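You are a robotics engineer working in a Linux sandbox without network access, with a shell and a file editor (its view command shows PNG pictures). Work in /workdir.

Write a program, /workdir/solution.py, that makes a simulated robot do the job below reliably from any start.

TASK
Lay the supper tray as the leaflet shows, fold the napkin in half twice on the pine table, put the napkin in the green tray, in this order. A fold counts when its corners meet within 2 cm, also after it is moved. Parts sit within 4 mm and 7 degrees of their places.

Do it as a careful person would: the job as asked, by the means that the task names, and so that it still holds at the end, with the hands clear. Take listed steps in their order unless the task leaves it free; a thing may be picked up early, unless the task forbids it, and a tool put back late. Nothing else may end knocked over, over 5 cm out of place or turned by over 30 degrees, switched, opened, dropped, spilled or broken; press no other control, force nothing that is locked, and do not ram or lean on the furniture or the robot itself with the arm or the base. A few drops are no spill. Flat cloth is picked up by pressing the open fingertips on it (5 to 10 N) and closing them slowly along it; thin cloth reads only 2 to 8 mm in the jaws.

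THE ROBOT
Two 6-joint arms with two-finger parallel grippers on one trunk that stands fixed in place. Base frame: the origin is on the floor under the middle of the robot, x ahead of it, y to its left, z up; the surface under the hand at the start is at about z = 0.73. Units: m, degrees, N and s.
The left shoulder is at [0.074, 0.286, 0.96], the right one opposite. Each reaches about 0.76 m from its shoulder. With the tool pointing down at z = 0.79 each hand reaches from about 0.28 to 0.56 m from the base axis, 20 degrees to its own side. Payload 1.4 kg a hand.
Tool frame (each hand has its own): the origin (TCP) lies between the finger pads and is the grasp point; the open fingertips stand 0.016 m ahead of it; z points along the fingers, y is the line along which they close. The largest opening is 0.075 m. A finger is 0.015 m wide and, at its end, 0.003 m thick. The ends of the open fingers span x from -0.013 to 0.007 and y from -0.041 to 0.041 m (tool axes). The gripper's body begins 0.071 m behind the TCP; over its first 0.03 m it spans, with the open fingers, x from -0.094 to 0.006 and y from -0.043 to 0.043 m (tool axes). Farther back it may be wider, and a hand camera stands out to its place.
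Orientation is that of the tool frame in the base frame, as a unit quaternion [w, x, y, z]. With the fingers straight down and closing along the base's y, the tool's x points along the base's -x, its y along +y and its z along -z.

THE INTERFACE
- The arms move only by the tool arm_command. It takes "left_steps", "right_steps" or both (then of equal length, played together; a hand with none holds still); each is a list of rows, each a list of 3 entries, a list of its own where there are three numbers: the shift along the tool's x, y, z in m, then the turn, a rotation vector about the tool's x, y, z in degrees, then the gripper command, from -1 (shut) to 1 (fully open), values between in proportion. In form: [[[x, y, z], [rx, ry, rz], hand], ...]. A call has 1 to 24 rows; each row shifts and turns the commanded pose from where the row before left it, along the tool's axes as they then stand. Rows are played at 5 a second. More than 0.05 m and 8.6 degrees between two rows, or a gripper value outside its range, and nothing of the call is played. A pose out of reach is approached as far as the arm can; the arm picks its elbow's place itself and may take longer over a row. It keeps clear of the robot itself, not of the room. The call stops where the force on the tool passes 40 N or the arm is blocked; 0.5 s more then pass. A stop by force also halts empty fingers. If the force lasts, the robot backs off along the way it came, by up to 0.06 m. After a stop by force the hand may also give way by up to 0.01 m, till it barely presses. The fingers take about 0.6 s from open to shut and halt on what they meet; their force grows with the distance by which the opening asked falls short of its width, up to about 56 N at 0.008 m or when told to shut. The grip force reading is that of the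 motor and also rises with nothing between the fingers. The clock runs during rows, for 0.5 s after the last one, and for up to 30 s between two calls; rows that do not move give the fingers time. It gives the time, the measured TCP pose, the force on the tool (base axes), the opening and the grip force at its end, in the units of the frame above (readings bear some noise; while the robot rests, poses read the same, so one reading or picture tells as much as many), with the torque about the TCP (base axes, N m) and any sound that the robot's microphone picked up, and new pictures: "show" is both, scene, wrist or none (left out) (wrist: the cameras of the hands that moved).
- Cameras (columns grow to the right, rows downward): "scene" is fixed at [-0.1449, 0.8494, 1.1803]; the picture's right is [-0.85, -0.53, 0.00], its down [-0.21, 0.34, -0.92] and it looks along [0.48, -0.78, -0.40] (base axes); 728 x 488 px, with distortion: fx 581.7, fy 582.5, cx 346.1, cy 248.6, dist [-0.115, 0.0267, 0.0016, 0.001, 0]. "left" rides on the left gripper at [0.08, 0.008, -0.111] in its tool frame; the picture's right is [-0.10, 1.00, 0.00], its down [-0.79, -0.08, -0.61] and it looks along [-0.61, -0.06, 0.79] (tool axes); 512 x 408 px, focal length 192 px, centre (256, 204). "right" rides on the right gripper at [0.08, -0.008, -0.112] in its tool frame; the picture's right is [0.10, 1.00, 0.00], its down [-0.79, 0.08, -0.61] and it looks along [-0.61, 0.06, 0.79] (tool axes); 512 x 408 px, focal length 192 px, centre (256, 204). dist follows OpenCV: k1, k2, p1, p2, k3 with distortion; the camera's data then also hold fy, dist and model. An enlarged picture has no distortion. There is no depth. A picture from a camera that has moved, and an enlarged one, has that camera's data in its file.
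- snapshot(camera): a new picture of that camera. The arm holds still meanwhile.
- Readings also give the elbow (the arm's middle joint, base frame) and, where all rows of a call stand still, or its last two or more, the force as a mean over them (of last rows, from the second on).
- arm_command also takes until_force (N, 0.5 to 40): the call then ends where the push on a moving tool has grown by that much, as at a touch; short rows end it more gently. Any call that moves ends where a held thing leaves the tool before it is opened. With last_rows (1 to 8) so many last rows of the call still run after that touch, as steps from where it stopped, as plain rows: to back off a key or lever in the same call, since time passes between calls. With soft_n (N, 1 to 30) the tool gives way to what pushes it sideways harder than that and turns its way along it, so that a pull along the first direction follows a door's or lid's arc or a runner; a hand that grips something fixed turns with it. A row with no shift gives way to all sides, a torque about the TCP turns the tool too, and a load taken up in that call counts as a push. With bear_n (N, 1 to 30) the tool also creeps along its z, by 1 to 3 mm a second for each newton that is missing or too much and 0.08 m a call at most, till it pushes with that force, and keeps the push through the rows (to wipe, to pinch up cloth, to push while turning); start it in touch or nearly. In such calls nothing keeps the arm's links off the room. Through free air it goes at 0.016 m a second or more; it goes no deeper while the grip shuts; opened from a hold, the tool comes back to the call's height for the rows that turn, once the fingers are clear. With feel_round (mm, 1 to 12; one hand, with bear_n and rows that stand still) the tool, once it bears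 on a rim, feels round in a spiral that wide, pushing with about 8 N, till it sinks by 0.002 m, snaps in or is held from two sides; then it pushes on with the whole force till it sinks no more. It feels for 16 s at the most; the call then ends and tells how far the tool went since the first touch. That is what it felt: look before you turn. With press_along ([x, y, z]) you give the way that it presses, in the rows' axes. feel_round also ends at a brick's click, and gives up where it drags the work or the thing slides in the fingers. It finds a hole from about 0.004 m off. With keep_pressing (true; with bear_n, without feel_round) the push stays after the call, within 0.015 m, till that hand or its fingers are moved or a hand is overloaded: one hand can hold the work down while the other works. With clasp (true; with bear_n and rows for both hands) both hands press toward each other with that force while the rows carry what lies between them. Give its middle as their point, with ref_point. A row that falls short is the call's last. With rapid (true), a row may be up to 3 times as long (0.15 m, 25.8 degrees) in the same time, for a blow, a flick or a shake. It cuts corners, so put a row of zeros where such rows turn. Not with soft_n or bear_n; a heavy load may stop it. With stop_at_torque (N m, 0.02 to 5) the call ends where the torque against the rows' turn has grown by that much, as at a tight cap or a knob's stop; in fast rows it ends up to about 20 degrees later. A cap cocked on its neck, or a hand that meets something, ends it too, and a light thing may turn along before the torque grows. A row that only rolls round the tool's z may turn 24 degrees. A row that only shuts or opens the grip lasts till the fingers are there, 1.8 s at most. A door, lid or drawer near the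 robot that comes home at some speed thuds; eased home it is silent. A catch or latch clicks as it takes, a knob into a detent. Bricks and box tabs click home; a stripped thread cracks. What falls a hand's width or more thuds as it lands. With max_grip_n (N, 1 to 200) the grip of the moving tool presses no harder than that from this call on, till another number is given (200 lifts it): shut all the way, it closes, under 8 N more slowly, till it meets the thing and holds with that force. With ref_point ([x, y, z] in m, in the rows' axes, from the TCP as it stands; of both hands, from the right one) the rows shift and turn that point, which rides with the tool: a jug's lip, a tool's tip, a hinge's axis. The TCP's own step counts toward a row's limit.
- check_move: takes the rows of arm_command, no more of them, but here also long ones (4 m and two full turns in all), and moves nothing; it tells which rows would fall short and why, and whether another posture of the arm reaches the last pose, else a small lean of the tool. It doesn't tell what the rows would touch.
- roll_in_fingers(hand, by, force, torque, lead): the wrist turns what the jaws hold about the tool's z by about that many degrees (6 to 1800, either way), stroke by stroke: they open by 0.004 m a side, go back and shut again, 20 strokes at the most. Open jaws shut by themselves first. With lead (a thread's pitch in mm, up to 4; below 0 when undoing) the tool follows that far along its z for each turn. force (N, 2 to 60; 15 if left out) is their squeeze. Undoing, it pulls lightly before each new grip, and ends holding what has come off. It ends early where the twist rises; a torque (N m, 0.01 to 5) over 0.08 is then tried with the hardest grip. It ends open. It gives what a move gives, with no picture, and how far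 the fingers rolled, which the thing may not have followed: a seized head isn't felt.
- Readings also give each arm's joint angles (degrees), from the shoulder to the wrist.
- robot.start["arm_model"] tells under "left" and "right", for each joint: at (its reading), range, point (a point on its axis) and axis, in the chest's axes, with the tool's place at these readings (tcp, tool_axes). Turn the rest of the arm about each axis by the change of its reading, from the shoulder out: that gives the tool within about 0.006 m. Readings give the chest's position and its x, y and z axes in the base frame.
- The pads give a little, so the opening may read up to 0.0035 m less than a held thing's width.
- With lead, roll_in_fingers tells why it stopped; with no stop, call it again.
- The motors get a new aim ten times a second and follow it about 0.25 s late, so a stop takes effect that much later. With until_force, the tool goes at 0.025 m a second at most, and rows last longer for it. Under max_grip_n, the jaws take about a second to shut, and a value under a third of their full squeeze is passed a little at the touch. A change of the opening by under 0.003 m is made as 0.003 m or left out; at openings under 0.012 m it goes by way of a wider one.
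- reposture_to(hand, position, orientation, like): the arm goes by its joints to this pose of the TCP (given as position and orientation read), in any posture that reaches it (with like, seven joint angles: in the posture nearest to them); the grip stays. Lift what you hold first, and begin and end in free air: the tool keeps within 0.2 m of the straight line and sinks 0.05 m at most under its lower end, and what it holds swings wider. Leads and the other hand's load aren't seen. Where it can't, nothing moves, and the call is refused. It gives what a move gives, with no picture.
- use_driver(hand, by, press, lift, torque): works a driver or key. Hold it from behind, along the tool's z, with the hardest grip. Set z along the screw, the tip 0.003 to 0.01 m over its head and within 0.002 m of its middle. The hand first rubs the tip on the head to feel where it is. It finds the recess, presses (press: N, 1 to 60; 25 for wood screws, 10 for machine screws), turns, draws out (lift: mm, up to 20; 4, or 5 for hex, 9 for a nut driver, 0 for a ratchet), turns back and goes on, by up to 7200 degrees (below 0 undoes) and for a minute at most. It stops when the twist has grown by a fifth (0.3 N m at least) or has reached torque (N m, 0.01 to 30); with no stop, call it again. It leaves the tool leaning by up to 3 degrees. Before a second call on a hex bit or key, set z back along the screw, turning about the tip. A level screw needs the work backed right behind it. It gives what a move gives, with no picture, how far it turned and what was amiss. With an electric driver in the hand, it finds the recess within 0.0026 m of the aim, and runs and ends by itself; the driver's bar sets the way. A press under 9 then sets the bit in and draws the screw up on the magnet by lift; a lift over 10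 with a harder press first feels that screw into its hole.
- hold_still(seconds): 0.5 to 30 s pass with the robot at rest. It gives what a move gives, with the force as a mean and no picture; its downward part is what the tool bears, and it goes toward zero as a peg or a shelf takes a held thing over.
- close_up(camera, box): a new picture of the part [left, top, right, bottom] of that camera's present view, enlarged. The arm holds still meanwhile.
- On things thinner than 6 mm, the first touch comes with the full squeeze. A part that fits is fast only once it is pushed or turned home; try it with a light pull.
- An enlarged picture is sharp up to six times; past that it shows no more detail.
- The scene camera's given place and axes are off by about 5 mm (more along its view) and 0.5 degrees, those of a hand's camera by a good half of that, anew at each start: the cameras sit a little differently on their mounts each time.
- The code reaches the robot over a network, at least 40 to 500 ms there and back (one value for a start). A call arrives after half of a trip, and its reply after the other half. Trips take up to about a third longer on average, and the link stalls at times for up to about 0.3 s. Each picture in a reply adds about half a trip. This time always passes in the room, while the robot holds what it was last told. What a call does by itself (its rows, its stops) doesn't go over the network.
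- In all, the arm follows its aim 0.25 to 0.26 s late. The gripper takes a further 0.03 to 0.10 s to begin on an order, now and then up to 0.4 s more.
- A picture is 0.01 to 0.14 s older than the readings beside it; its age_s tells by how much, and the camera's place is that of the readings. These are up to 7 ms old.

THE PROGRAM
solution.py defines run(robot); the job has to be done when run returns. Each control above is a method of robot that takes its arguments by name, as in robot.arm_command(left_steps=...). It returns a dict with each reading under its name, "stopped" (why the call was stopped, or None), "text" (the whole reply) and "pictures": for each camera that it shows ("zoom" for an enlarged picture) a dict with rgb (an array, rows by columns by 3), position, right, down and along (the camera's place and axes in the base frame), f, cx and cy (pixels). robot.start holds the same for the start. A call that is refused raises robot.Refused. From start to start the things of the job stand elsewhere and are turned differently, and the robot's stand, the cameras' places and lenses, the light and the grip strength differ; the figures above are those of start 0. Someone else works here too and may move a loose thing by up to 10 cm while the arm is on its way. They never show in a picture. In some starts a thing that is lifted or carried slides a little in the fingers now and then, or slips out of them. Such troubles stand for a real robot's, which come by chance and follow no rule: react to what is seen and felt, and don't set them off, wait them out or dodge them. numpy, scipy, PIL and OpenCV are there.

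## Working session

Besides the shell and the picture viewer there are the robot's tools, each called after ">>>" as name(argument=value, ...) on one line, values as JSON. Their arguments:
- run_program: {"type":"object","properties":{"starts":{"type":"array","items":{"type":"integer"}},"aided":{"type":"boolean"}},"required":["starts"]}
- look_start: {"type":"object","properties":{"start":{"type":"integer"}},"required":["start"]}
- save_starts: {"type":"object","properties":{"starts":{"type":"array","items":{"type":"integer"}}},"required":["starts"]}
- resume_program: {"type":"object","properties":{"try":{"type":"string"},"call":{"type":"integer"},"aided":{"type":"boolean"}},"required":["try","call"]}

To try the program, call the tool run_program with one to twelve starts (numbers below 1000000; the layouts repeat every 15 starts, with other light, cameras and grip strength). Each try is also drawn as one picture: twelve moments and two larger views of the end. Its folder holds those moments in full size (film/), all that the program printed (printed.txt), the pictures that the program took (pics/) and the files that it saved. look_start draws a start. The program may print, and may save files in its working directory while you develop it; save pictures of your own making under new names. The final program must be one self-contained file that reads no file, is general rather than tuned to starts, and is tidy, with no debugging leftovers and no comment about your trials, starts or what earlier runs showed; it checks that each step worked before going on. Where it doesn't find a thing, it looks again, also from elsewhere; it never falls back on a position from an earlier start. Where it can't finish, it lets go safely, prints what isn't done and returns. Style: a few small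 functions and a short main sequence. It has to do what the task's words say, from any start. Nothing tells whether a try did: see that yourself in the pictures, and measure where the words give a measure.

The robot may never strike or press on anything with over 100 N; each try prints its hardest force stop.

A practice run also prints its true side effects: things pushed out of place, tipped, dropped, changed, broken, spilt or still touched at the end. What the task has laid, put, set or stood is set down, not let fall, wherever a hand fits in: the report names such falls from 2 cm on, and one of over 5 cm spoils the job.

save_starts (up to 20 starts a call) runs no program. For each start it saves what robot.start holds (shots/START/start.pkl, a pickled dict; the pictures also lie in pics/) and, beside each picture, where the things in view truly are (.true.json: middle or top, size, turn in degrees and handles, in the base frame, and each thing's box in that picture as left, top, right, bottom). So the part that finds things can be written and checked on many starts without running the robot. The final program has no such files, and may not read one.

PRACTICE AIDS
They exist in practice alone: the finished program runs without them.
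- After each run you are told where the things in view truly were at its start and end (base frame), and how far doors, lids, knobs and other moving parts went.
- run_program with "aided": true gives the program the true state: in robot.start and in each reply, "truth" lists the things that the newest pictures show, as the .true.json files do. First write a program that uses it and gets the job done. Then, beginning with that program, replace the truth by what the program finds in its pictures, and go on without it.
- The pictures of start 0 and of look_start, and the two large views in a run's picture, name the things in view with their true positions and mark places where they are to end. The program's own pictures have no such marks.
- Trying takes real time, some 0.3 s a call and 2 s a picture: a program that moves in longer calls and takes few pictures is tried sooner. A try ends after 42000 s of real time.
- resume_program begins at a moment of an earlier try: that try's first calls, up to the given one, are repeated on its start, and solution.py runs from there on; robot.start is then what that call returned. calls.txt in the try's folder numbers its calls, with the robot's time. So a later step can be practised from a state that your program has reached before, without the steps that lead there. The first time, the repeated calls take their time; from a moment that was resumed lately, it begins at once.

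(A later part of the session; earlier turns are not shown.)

```bash
cd /workdir && cat src/k_main.py src/g_laying.py
```

```text
# ---------------------------------------------------------------- the job

def leave_cloth(arms):
    """Open the fingers and raise the hands that are near the table."""
    rows = {}
    for arm in arms:
        if tip(arm)[2] < CLEAR:
            arm.load, eased = 0.0, advanced(arm.aim, difference(arm.aim, arm.reading) / 2)
            rows[arm] = [(eased, arm.asked)] + [(shifted(arm.reading, height * UP), max(arm.asked, 0.02))
                                                for height in (0.003, 0.006, 0.02, 0.04, 0.06)]
    if rows:
        play(rows)


def attempt(step, arms):
    """Do a step with the napkin, and try again if it fails."""
    for tries_left in reversed(range(4)):
        try:
            return step(arms)
        except Failed as trouble:
            leave_cloth(arms)
            if not tries_left:
                raise
            print(f"Trying again: {trouble}")


def lay_tray(arms):
    left, right = arms
    move({left: [lookout(0.33, 0.4, 0.93, 0)]})
    search(right, list(VESSELS))
    for name in VESSELS:
        lay(right, name, seen=True)
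    travel(right, shifted(right.tool(), HOVER * UP), WIDE)
    expect_napkin(arms, sum(left.estimate.get(name)[:3] for name in TRAYS) / 2 + 0.12 * AHEAD)
    attempt(make_room, arms)
    attempt(spread_napkin, arms)    # it may cover a chopstick
    move({left: [shifted(left.tool(), 0.05 * LEFT), lookout(0.33, 0.4, 0.93, 0)]})
    for name in STICKS:
        lay(right, name)
    for tries in range(6):
        square_sticks(right, seen=tries > 0)
        wrong = misplaced(right, min(0.0034 + 0.0002 * tries, 0.004))
        TRACE("final", right)  # DEV
        if not wrong:
            return
        for name in wrong:
            if tries % 3 == 2 or not in_place(right.estimate, name, 0.0034, across=0.5):
                # Close up, a chopstick is seen at a slant, so part of its offset along its length would come again.
                along = offset_of(right.estimate, name)[1, 3]
                lay(right, name, True, np.clip(-0.6 * along, -0.0025, 0.0025) * (name in STICKS and abs(along) < 0.008))
    raise Failed(f"the {wrong[0]} is not in its place")


def run(robot):
    estimate = Estimate()
    arms = [Arm(robot, hand, estimate) for hand in HANDS]
    TRACE("arms", arms)  # DEV
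    undone = ["laying the tray", "the first fold", "the second fold", "putting the napkin in the green tray"]
    try:
        survey(arms)
        lay_tray(arms)
        for step in (fold_across, fold_along, put_away):
            undone.pop(0)
            attempt(step, arms)
    except (Failed, robot.Refused) as trouble:
        print(f"Not done: {', '.join(undone)} ({trouble})")
        TRACE("why")  # DEV
        for arm in arms:
            with contextlib.suppress(robot.Refused):
                let_go(arm)
# ---------------------------------------------------------------- laying the tray

def holds(name):
    """Ways to hold a thing, as the tilt and the tool's pose in the thing's frame."""
    if name in STICKS:
        return [(tilt, tips_at(np.array([0, -0.017, -0.002]), pointing(90, tilt))) for tilt in (0, -10, 10)]
    vessel, tilts = VESSELS[name], (0, 10, 20, 30, 35, 40, 45, 50)
    if 2 * vessel.radius < WIDE:
        # A tall one can also be taken at arm's length, with the very fingertips.
        grips = [(tilt, 0) for tilt in tilts] + [(55, 0.006), (60, 0.006), (60, 0.011)] * (vessel.height > 0.05)
        return [(tilt, pose((-0.002 - back, 0, 0.7 * vessel.height + 0.006 + 0.45 * back), pointing(0, tilt)))
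                for tilt, back in grips]
    return [(tilt, tips_at(np.array([0.0002 * tilt - 0.005, side * (vessel.radius - 0.005), vessel.height - 0.015]),
                           pointing(0, tilt, -11 * side))) for side in (1, -1) for tilt in tilts]


def plan_grip(arm, name, opening):
    """The tool's poses, in the thing's frame, to take it where it is and to put it on its place."""
    estimate, plans = arm.estimate, []
    # A vessel may be turned about its upright; a chopstick rolls about its length to suit the jaws.
    angles = np.arange(-135, 136, 15) if name in VESSELS else np.arange(0, 41, 5)
    spins = [pose(rotation=turn(np.radians(angle) * np.eye(3)[2 if name in VESSELS else 1])) for angle in angles]
    # Righting a thing that leans makes the hand lean instead.
    upright = level(estimate.where(name))
    ends = upright, place_of(estimate, name) @ np.linalg.inv(estimate.where(name)) @ upright
    hands = hand_points(opening), hand_points(OPENINGS[name][2])

    def cost(tool, hand):
        gap = clearance(estimate, apply(tool, hand), name)
        room = min(arm.room(tool), arm.room(shifted(tool, HOVER * UP))) if gap > 0.003 else -1
        return 0.01 / min(gap, 0.02) + 8 / min(room, 35) if room > 2 else np.inf

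    @functools.cache
    def free(end, spin, hold):
        tool = ends[end] @ spins[spin] @ holds(name)[hold][1]
        return allowed(arm, [shifted(tool, (-0.003, 0, HOVER)), tool], opening)

    turning = np.abs(np.subtract.outer(angles, angles)) / 300 if name in VESSELS else np.add.outer(angles, angles) / 30
    for k, (tilt, hold) in enumerate(holds(name)):
        costs = np.add.outer(*([cost(end @ spin @ hold, hand) for spin in spins] for end, hand in zip(ends, hands)))
        plans += [(costs[i, j] + turning[i, j] + abs(tilt) / 50, i, j, k)
                  for i, j in np.argwhere(np.isfinite(costs)) if abs(angles[i] - angles[j]) < 170]
    for _, i, j, k in sorted(plans):
        if free(0, i, k) and free(1, j, k):
            TRACE("plan", name, round(_, 2), "tilt", holds(name)[k][0], "spins", angles[i], angles[j])  # DEV
            return spins[i] @ holds(name)[k][1], spins[j] @ holds(name)[k][1]
    raise Failed(f"the {name} can't be reached")


def pick_up(arm, name, hold, opening):
    """Close in on a thing, looking once more just before the fingers reach it, and take it; the hold it got."""
    estimate = arm.estimate

    def above(height):
        return shifted(level(estimate.where(name)) @ hold, height * UP)

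    travel(arm, above(HOVER), opening)
    look(arm)
    for heights in ([0.03], [0.012, 0.0]):
        if not measure(arm, name, level(estimate.where(name)), 0.55):    # part of a rim may not stand out
            raise Failed(f"the {name} is no longer there")
        for height in heights:
            steer({arm: above(height)})
    TRACE("picture", arm, name)  # DEV
    if np.linalg.norm(difference(arm.tool(), above(0))[:3]) > 0.006:
        raise Failed(f"the fingers did not get round the {name}")
    grip([arm], 0.0, 4, max_grip_n=30)
    if not holding(arm):
        raise Failed(f"the fingers missed the {name}")
    # The shutting jaws bring the thing to their middle.
    aside = np.linalg.inv(arm.tool())[1] @ above(0)[:, 3]
    return np.linalg.inv(estimate.where(name)) @ arm.tool() @ pose((0, aside, 0))


def set_down(arm, name, hold, nudge):
    """Carry a thing to its place, see how it lies in the fingers, and lower it till it all but touches."""
    estimate = arm.estimate
    points = np.r_[hand_points(arm.opening), apply(np.linalg.inv(hold), BODIES[name])]
    # A vessel rises on its way, so that it clears the tray's rim even if it hangs low in the fingers.
    end = shifted(place_of(estimate, name) @ hold, 0.012 * (name in VESSELS) * UP)
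    path = plan_way(arm, arm.tool(), end, points, (0.026, 0.045, 0.08), name)
    move({arm: path[:1]}, step=0.008)
    move({arm: path[1:]}, step=0.02)
    for heights in [[0.02, 0.015]] + 3 * [[0.011, 0.007, 0.003, 0]]:
        view = look(arm)
        if not holding(arm):
            raise Failed(f"the {name} slipped out of the fingers")
        if "tray" not in view.trays and find_tray(view, "tray", False):
            return set_down(arm, name, hold, nudge)
        if measure(arm, name, arm.tool() @ np.linalg.inv(hold)):
            hold = np.linalg.inv(estimate.where(name)) @ arm.tool()
        TRACE("error", arm, name)  # DEV
        for height in heights:
            target = place_of(estimate, name) @ pose((0, nudge, height)) @ hold
            steer({arm: target})
        # A vessel that stays high stands on its ring instead of in it.
        if not height and (name in STICKS or (arm.tool() - target)[2, 3] < 0.0027):
            break
    TRACE("picture", arm, name)  # DEV
    grip([arm], max(OPENINGS[name][2], arm.opening + 0.0033), 2)
    steer({arm: shifted(arm.tool(), HOVER * UP)})


def let_go(arm):
    """Lower what the hand holds till it touches down, open the fingers and raise the hand."""
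    if holding(arm):
        for _ in range(3):
            grip([arm], 0.0, 20, bear_n=3)
        grip([arm], min(WIDE, arm.opening + 0.012), 2)
    if arm.tool()[2, 3] < CLEAR:
        play({arm: [(shifted(arm.aim, height * UP), arm.asked) for height in np.linspace(0.01, 0.06, 6)]})


def offset_of(estimate, name):
    return np.linalg.inv(place_of(estimate, name)) @ estimate.where(name)


def in_place(estimate, name, within, across=1.0):
    """Whether a thing sits on its place; of a chopstick's offset across its length only that share counts."""
    off = offset_of(estimate, name)
    TRACE("off", name, np.round(off[:3, 3] * 1e3, 1), round(lean_of(off), 1))  # DEV
    if name in VESSELS:    # a vessel that stands level near its ring stands in it
        return np.linalg.norm(off[:3, 3]) < 0.005 and lean_of(off) < 3.5
    return np.hypot(across * off[0, 3], off[1, 3]) < within and abs(yaw_of(off[:3, 0])) < 4


def lay(arm, name, seen=False, nudge=0.0):
    """Put a thing on its place, aiming to the left by the nudge, and try again till it is seen to sit there."""
    estimate = arm.estimate
    for tries in range(7):
        if not seen:
            search(arm, [name])
        if in_place(estimate, name, min(0.003 + 0.0003 * tries, 0.004)):
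            return
        beside = name in STICKS and np.linalg.norm(offset_of(estimate, name)[:3, 3]) < 0.04
        opening = OPENINGS[name][2 if beside else 0]
        try:
            grip([arm], opening, 2)    # how near the hand may come to the robot's body depends on it
            take, put = plan_grip(arm, name, opening)
            set_down(arm, name, put @ np.linalg.inv(take) @ pick_up(arm, name, take, opening), nudge)
            look(arm)
            seen = measure(arm, name, place_of(estimate, name))
        except Failed as trouble:
            print(f"Trying the {name} again: {trouble}")
            let_go(arm)
            seen = False
    raise Failed(f"the {name} is not in its place")


def square_sticks(arm, seen):
    """Close the jaws loosely round both chopsticks, as laying the second one pushes the first aside."""
    middle = np.mean([place_of(arm.estimate, name) for name in STICKS], axis=0)
    first, second = (offset_of(arm.estimate, name)[0, 3] * seen for name in STICKS)
    apart = min(abs(0.011 + second - first), 0.011)
    ahead = 0.0006 - np.clip((first + second) / 4, -0.0012, 0.0012)    # so that a pair that lies aside is pushed back
    grip([arm], 0.034, 2)
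    for roll in range(0, 26, 5):
        target = middle @ tips_at(np.array([ahead, -0.005, -0.004 - 0.00015 * roll]), pointing(90, 0, roll))
        if allowed(arm, [shifted(target, (-0.003, 0, HOVER)), target], arm.asked):
            travel(arm, shifted(target, 0.03 * UP), arm.asked)
            look(arm)
            for height in (0.012, 0.005, 0, 0, 0):
                steer({arm: shifted(target, height * UP)})
                aside = abs(difference(arm.tool(), target)[:3] @ middle[:3, 0])
                if not height and aside < 0.001:
                    break
            TRACE("NOTE squeeze", round(apart * 1e3, 1), round(aside * 1e3, 1))  # DEV
            grip([arm], apart + 0.0076 + aside, 3)
            TRACE("tips", arm)  # DEV
            grip([arm], 0.03, 2)
            return steer({arm: shifted(target, HOVER * UP)})


def misplaced(arm, within):
    """Look over the tray: the things that are not in their places."""
    estimate = arm.estimate
    travel(arm, estimate.where("tray") @ lookout(0.012, -0.007, 0.18, 25, 0), WIDE)
    look(arm)
    for name in [name for name in PLACES if not measure(arm, name, place_of(estimate, name))]:
        search(arm, [name])
    return [name for name in PLACES if not in_place(estimate, name, within)]
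```

View /workdir/runs/144_start768/film.png

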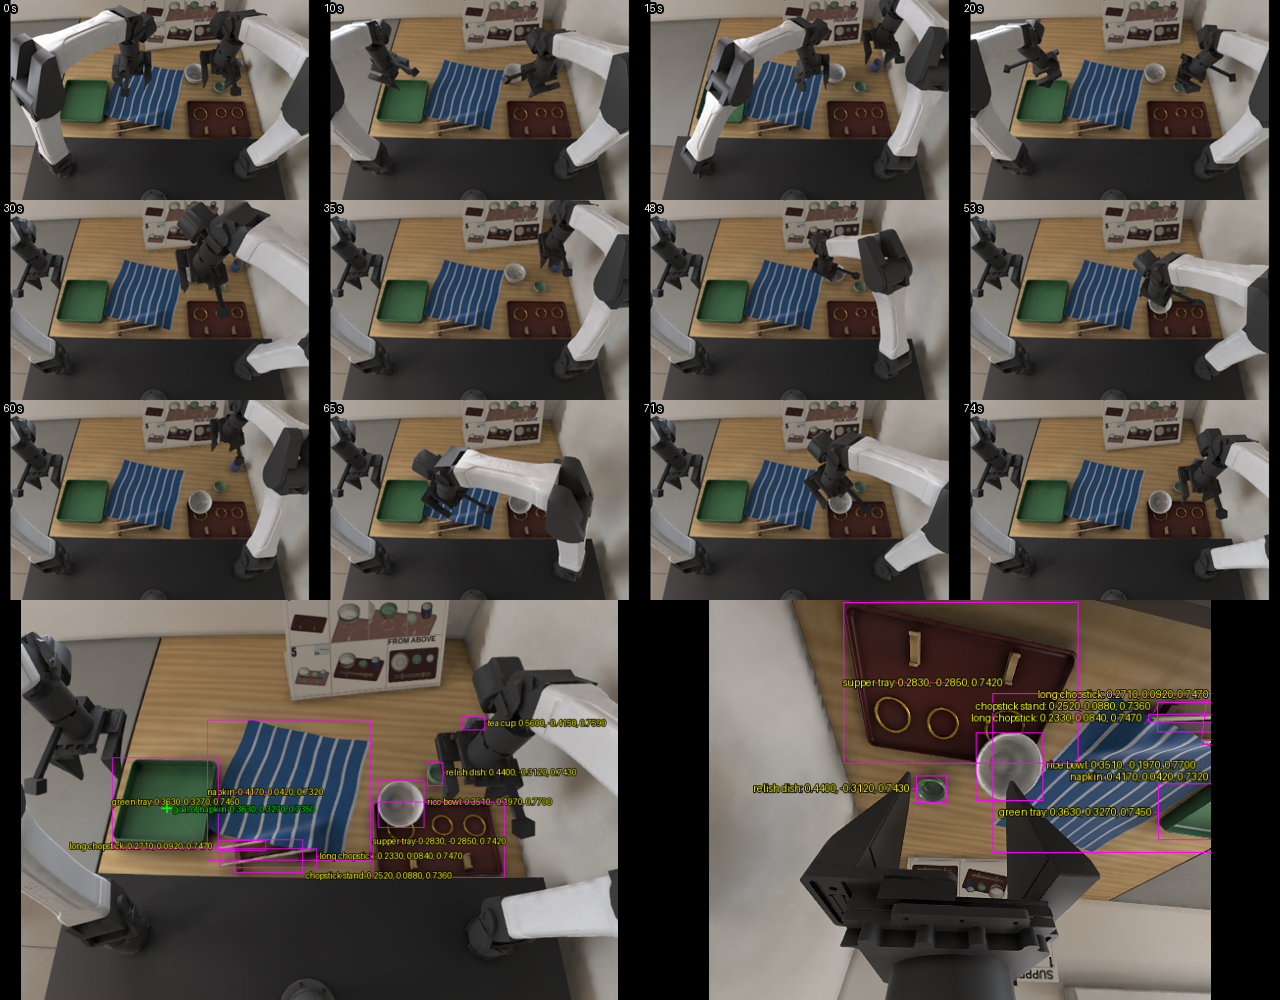

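```bash
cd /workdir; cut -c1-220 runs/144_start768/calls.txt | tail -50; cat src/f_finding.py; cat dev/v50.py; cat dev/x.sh
```

```text
6 30.1 s arm_command
7 30.2 s check_move
8 33.0 s arm_command
9 33.1 s snapshot
10 33.4 s close_up
11 33.7 s close_up
12 33.9 s close_up
13 35.4 s arm_command
14 38.2 s check_move
15 38.3 s check_move
16 38.4 s check_move
17 41.0 s arm_command
18 41.1 s snapshot
19 41.3 s close_up
20 42.8 s arm_command
21 42.9 s close_up
22 44.2 s arm_command
23 45.1 s arm_command
24 48.0 s arm_command
25 48.1 s check_move
26 49.5 s arm_command
27 51.6 s arm_command
28 53.4 s arm_command
29 53.5 s check_move
30 55.8 s arm_command
31 55.9 s snapshot
32 56.2 s check_move
33 57.8 s arm_command
34 57.8 s snapshot
35 58.1 s close_up
36 58.4 s check_move
37 59.9 s arm_command
38 60.0 s snapshot
39 60.3 s check_move
40 63.5 s arm_command
41 63.5 s snapshot
42 63.9 s check_move
43 65.4 s arm_command
44 65.5 s snapshot
45 65.8 s check_move
46 68.6 s arm_command
47 68.7 s snapshot
48 69.0 s check_move
49 71.0 s arm_command
50 71.0 s snapshot
51 71.3 s close_up
52 71.6 s check_move
53 73.6 s arm_command
54 73.7 s snapshot
55 74.0 s close_up
# ---------------------------------------------------------------- finding a way

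HOVER = 0.05
CLEAR = TABLE + 0.11    # a hand at this height passes over all that stands on the table


@functools.cache
def hand_points(opening):
    """Points all over the hand, in the tool's frame."""
    return np.concatenate([np.linspace(a, b, 5) for piece in gripper_pieces(opening) + WRIST
                           for a, b in itertools.combinations(np.array(piece), 2)])


def box_gaps(estimate, points, names):
    """How far each point stays from the nearest of these boxes."""
    gaps = np.ones(len(points))
    for name in estimate.slots.keys() & names:
        local, box = apply(np.linalg.inv(estimate.where(name)), points), BOXES[name]
        beside = (np.abs(local[:, :2] - np.outer(local[:, 2], (box.slope, 0))) - box.half).max(axis=1)
        gaps = np.minimum(gaps, np.maximum(beside, local[:, 2] - box.height))
    return gaps


def clearance(estimate, points, but=None):
    """How far the points stay from the wall, the leaflet and the vessels."""
    gaps = [points[:, 1].min() - estimate.get("wall")[0], box_gaps(estimate, points, ["leaflet"]).min()]
    for name in VESSELS.keys() & estimate.slots.keys() - {but}:
        x, y, z = (points - estimate.get(name)[:3]).T
        gaps.append(np.maximum(np.hypot(x, y) - VESSELS[name].radius, z - VESSELS[name].height).min())
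    return min(gaps)


def plan_way(arm, begin, end, points, heights, load=None):
    """The lowest, and then the straightest, way on which these points of the tool pass the other things."""
    def gap(frame):
        return clearance(arm.estimate, apply(frame, points), load)

    way = (end - begin)[:3, 3]
    halfway = arm.tool((arm.joints_for(begin)[0] + arm.joints_for(end)[0]) / 2)[:3, :3]
    asides = sorted(np.arange(-6, 7) * 0.02, key=abs)
    usable = functools.cache(lambda up: allowed(arm, [shifted(frame, up * UP) for frame in (begin, end)], arm.opening))
    for height, aside, share in itertools.product(heights, asides, (0.5, 0.25, 0.75)):
        if aside and not usable(height):
            continue
        bend = pose(begin[:3, 3] + share * way + aside * unit(np.cross(UP, way)), halfway)
        if load:
            bend[:3, :3] = advanced(begin, share * difference(begin, end))[:3, :3]
        path = [shifted(frame, height * UP) for frame in (begin, bend, end)]
        needed = min(0.012, gap(path[0]) - 0.002, gap(path[2]) - 0.002)
        if all(gap(advanced(a, part * difference(a, b))) > needed for a, b in zip(path, path[1:])
               for part in np.linspace(0, 1, 9)) and allowed(arm, path, arm.opening):
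            TRACE("way", height, share, round(aside, 2), round(needed, 3))  # DEV
            return path
    raise Failed("there is no free way for the hand")


def travel(arm, target, opening):
    """Take the empty hand up, across and down to a pose."""
    begin, end = (shifted(frame, max(0, CLEAR - frame[2, 3]) * UP) for frame in (arm.tool(), target))
    if arm.room(begin) < 3:
        begin = arm.nearer(begin, 0.025)
    path = plan_way(arm, begin, end, hand_points(max(opening, arm.opening)), (0, -0.02, -0.035))
    move({arm: path + [target] * (not np.allclose(path[-1], target))}, opening=opening)


def overlook(arm, point, distance=0.32):
    """A pose from which the hand's camera has the point in the middle of its free view."""
    yaw = yaw_of(point - arm.chain.points[0])
    sight = arm.mount[:3, 3] + distance * np.array([-0.2, 0, 0.98])
    targets = [pose(point - pointing(yaw, tilt) @ sight, pointing(yaw, tilt)) for tilt in range(-10, 46, 5)]
    return max(targets, key=lambda target: min(arm.room(target), 25))


# ---------------------------------------------------------------- finding the tableware

# How uncertain the place and the turn of a thing are.
STANDING = [0.02, 0.02, 0.0005, 0.01, 0.01, 1e-4]
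PERCHED = [0.01, 0.01, 0.003, 0.08, 0.08, 1e-4]
LYING = [0.02, 0.02, 0.001, 0.015, 1e-4, 0.1]
HELD = [0.003, 0.003, 0.003, 0.03, 0.03, 0.03]
# Places to look at, in the tray's frame.
SEARCHED = [(0.17, 0, 0), (0.29, 0, 0), (0, 0.27, 0), (0, 0.38, 0), (0.2, 0.15, 0), (0, 0.15, 0), (0, 0, 0)]


def place_of(estimate, name):
    return estimate.where("tray") @ pose(PLACES[name])


def within_reach(arm):
    return np.linalg.norm(GRID - arm.chain.points[0, :2], axis=2) < 0.72


def spot_vessel(view, name):
    """The place with the best round rim of the right size and colour."""
    vessel = VESSELS[name]
    masks = from_above(view, TABLE + vessel.height)
    dx, dy = np.gradient(cv2.GaussianBlur(np.log(masks["rgb"] + 10), (0, 0), 0.8), axis=(0, 1))
    grain = np.sum((dx + 1j * dy) ** 2, axis=2) / (np.sum(dx ** 2 + dy ** 2, axis=2) + 0.003) * masks["seen"]
    cells = np.add.outer(np.arange(-30, 31), 1j * np.arange(-30, 31)) * CELL
    ring = np.exp(-((np.abs(cells) - vessel.radius) / CELL) ** 2)
    roundness = signal.fftconvolve(grain, ring * np.exp(-2j * np.angle(cells)) / ring.sum(), "same").real
    colour, napkin = (cv2.GaussianBlur(np.float32(masks[key]), (0, 0), 0.7 * vessel.radius / CELL)
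                      for key in (vessel.colour, "blue"))
    score = roundness * np.minimum(colour / (0.1 if vessel.colour == "navy" else 0.3), 1)
    score *= (napkin < 0.2) & within_reach(view.arm)
    cell = np.unravel_index(score.argmax(), score.shape)
    TRACE("spot", name, round(score[cell], 2), round(colour[cell], 2), GRID[cell])  # DEV
    return flat_pose(*GRID[cell]) if score[cell] > 0.35 else None


def spot_stick(view, name):
    """The pose of the best pale line, other than the one that the other chopstick makes."""
    estimate, height = view.arm.estimate, TABLE + STAND_TOP + STICK_THICK / 2
    masks = from_above(view, height)
    pale = np.log(masks["rgb"].min(axis=2) + 10)
    ridge = masks["seen"] & (cv2.morphologyEx(pale, cv2.MORPH_TOPHAT, np.ones((7, 7))) > 0.16)
    ridge &= within_reach(view.arm) & ~ndimage.binary_closing(masks["blue"], iterations=5)
    for other in set(STICKS) & estimate.slots.keys() - {name}:
        local = np.abs((GRID - estimate.get(other)[:2]) @ estimate.where(other)[:2, :2])
        ridge &= (local[..., 0] > 0.007) | (local[..., 1] > STICK_HALF + 0.01)
    ground = masks["wood"] | masks["brown"] | masks["red"] | masks["blue"]
    score, x, y, yaw = best_match(ridge, ground, masks["seen"], [rectangle(0.002, STICK_HALF)], range(-50, 51, 2))
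    TRACE("spot", name, np.round([score, x, y, yaw], 3))  # DEV
    if score < 0.3:
        return None
    across, along = np.meshgrid(np.arange(-5, 6) * CELL, np.arange(-70, 71) * CELL)
    band = apply(flat_pose(x, y, height, yaw), np.dstack([across, along, 0 * along]))
    ridge, brown, red, seen = (sample(mask, (band[..., 1::-1] - GRID[0, 0, ::-1]) / CELL) > 0.5
                               for mask in (ridge, masks["brown"], masks["red"], masks["seen"]))
    # The thick end is where the line begins; what shows beside the line tells what it lies on.
    end = 8 + np.correlate(ridge[:, 4:7].any(axis=1), np.r_[np.full(8, -2.0), np.ones(24)])[:70].argmax()
    if not seen[end - 4, 5]:
        return None
    rails = brown[end:end + 52].any() and brown[end + 52:end + 105].any()
    on_rests = abs(apply(np.linalg.inv(estimate.where("tray")), (x, y, 0))[0] - REST[1][0]) < 0.017
    support = (REST_TOP if on_rests else TRAY_FLOOR) if red[end:].mean() > 0.2 else STAND_TOP if rails else 0
    end = view.on_plane(view.pixels(band[end, 5:6]), TABLE + support + STICK_THICK / 2)[0]
    return flat_pose(*end, yaw) @ pose((0, STICK_HALF, 0))


def look(arm, reply=None):
    """The reply's picture, or else a new one; the trays in it tell the arm's present errors."""
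    view = View(arm, reply["pictures"][arm.hand]) if reply else glance(arm)
    view.trays = [name for name in TRAYS if fit(view, name, 0.007, 0.45)]
    return view


def measure(arm, name, frame, least=0.77):
    """Find a thing close to where it is expected, in an enlarged picture; in the fingers it may have slid down."""
    estimate = arm.estimate
    view = glance(arm, np.concatenate([apply(frame, BODIES[name] + margin) for margin in circle(0.018, 4)]))
    sideways = holding(arm) or view.camera()[2, 3] < apply(frame, BODIES[name])[:, 2].max() + 0.025
    outlines = STICK_OUTLINES if name in STICKS else [side_edges(name) if sideways else EDGES[name]]
    if name in STICKS:
        sigma, reach = (HELD, 0.004) if holding(arm) else (LYING, 0.006)
        guesses = [(reach, 0)] + [(0.006, along * frame[:3, 1]) for along in (0.008, -0.008, 0.016, -0.016)]
    elif holding(arm):
        sigma, guesses = HELD, [(0.004, 0), (0.008, 0), (0.008, -0.01 * UP), (0.008, -0.018 * UP)]
    else:
        on_tray = box_gaps(estimate, frame[None, :3, 3], ["tray"])[0] < 0.02
        sigma, guesses = PERCHED if on_tray else STANDING, [(0.008, 0), (0.004, 0)]
    for (reach, offset), edges in itertools.product(guesses, outlines):
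        estimate.put(name, shifted(frame, offset), sigma)
        if name in VESSELS and fit(view, name, reach, least, edges=edges):
            return True
        if (name in STICKS and fit(view, name, reach, 0.75, edges=edges + 4 * edges[2:3])
                and fit(view, name, 0.002, 0.8, edges=4 * edges[2:3])):
            return True
    estimate.put(name, frame, sigma)
    return False


def find(view, name):
    """Search the whole view for a piece of tableware; chopsticks side by side on their rests hide each other."""
    arm = view.arm
    frames = [spot_vessel(view, name)] if name in VESSELS else [spot_stick(view, name), place_of(arm.estimate, name)]
    return any(measure(arm, name, frame) for frame in frames if frame is not None)


def search(arm, names):
    """Look where the things were seen last, and then from elsewhere, till they are found."""
    estimate, missing = arm.estimate, list(names)
    tray = estimate.where("tray")
    points = [estimate.get(name)[:3] - 0.04 * LEFT * (name not in VESSELS)
              for name in names + ["stand"] * (names[0] in STICKS) if name in estimate.slots]
    for x, y, _ in points + list(apply(tray, SEARCHED if names[0] in VESSELS else SEARCHED[2:])):
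        travel(arm, overlook(arm, np.array([max(x, 0.28), max(y, tray[1, 3] - 0.03), TABLE])), WIDE)
        view = look(arm)
        missing = [name for name in missing if not find(view, name)]
        if not missing:
            return
    raise Failed(f"the {missing[0]} was not found")


"""rebuild the state of an unaided run right after its first scoop from its pictures; build e50"""
import sys,json,pickle,numpy as np,types,zlib,base64,cv2,subprocess
import final_138 as S
np.set_printoptions(precision=4,suppress=True)
V={};B={}
for s,(over,hov,snap) in {755:(233,254,275),745:(250,271,286)}.items():
    st=pickle.load(open(f'/workdir/shots/{s}/start.pkl','rb')); d=f'/workdir/runs/137_start{s}/pics/'
    def pic(i,h): j=json.load(open(d+'%03d_%s.json'%(i,h))); j['rgb']=cv2.imread(d+'%03d_%s.png'%(i,h))[...,::-1].copy(); return j
    est=S.Estimate(); arms=[S.Arm(types.SimpleNamespace(start=st),h,est) for h in S.HANDS]; left,right=arms
    todo=[1,2,4,6,8,over]
    def move(*a,**k): i=todo.pop(0); return {'pictures':{h:pic(i,h) for h in S.HANDS}}
    S.move=move; S.survey(arms)
    for n in S.VESSELS: est.put(n,est.where('tray')@S.pose(S.PLACES[n]),[0.002]*6)
    S.expect_napkin(arms,np.array([est.get('tray')[0]+0.22,-0.125,S.TABLE]))
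    v=S.View(right,pic(snap,'right')); print('tip before',S.tip(right)); S.feel_height(right,0.0065); print('after',S.tip(right))
    strip=S.find_folded(arms,(0.48,1),0.03); end=strip@S.pose(S.NAPKIN/2*S.LEFT)
    axes=S.reaching(right,[S.apply(end,(0,-0.02,h)) for h in (0,S.HOVER)],[end[:3,:3]@S.pointing(0,t) for t in range(20,36,2)],0.052)
    taken=end@S.pose(S.end_of_strip(S.look(right,{'pictures':{'right':pic(hov,'right')}}),end,1))
    S.View(right,pic(snap,'right')); S.feel_height(right,0.0065)
    beyond=(S.tip(right)-taken[:3,3])@strip[:3,0]; e=strip@S.pose(-S.NAPKIN/2*S.LEFT)
    print(s,'strip',strip[:2,3],S.yaw_of(strip[:3,0]),'beyond',beyond,'tilt',np.degrees(np.arccos(-axes[2,2])))
    last=S.reaching(right,[S.apply(e,(0,y,0.01)) for y in (-0.02,0.04)],[e[:3,:3]@S.pointing(0,t) for t in (20,25,30,15)],0.016)
    for y,h in [(0.279,0.034),(0.244,0.052),(0.14,0.052),(0.08,0.045)]:
        R=S.turn(np.interp(y,(0.12,0.25),(1,0))*S.turn_of(last@axes.T))@axes
        print('  ',y,[round(float(S.ease_of(right,S.tips_at(S.apply(e,(beyond+0.001,y,h)),S.leaned(R,S.AHEAD,m)),0)),2) for m in (0,4,8,12)])
    V[s]=[m.tolist() for m in (strip,axes,taken)]
    s0={k:v for k,v in st.items() if k not in('truth','text')}; s0['pictures']={c:{**p,'rgb':np.zeros_like(p['rgb'])} for c,p in s0['pictures'].items()}
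    state=pickle.dumps((est.__dict__,[{k:v for k,v in a.__dict__.items() if k not in ('robot','estimate','chain')} for a in arms],{}))
    B[s]=([0.3,0.2,1.02]+right.reading[:3,3].tolist(),base64.b64encode(zlib.compress(pickle.dumps((s0,state,{})))).decode())
open('v.py','w').write('V=%r\nBLOBS=%r\n'%(V,B))
open('e50.py','w').write('''def main(r):
    now = r.start
    arms, k = resume(r); left, right = arms
    for a in arms: a.read(now if 'right_position' in now else r.hold_still(seconds=0.5)); a.aim = a.reading; a.asked = a.opening
    right.asked = 0.0
    strip, axes, taken = map(A, V[k]); G = globals(); old = G['find_folded'], G['crease']
    def scoop(arm, end): TRACE('tips', arm); TRACE('napkin', 'scooped'); return axes, taken
    G.update(find_folded=lambda *a: strip, crease=lambda *a: None, scoop_end=scoop)
    fold_along(arms)
    G.update(find_folded=old[0], crease=old[1])
    put_away(arms)
''')
subprocess.run(['python3','build.py','e50.py+v.py'])
#!/bin/bash
# x.sh exp.py 'V-dict' states...
echo "V = $2" > /workdir/dev/v.py; e=$1; shift; shift; python3 /workdir/dev/build.py $e+v.py "$@"
```

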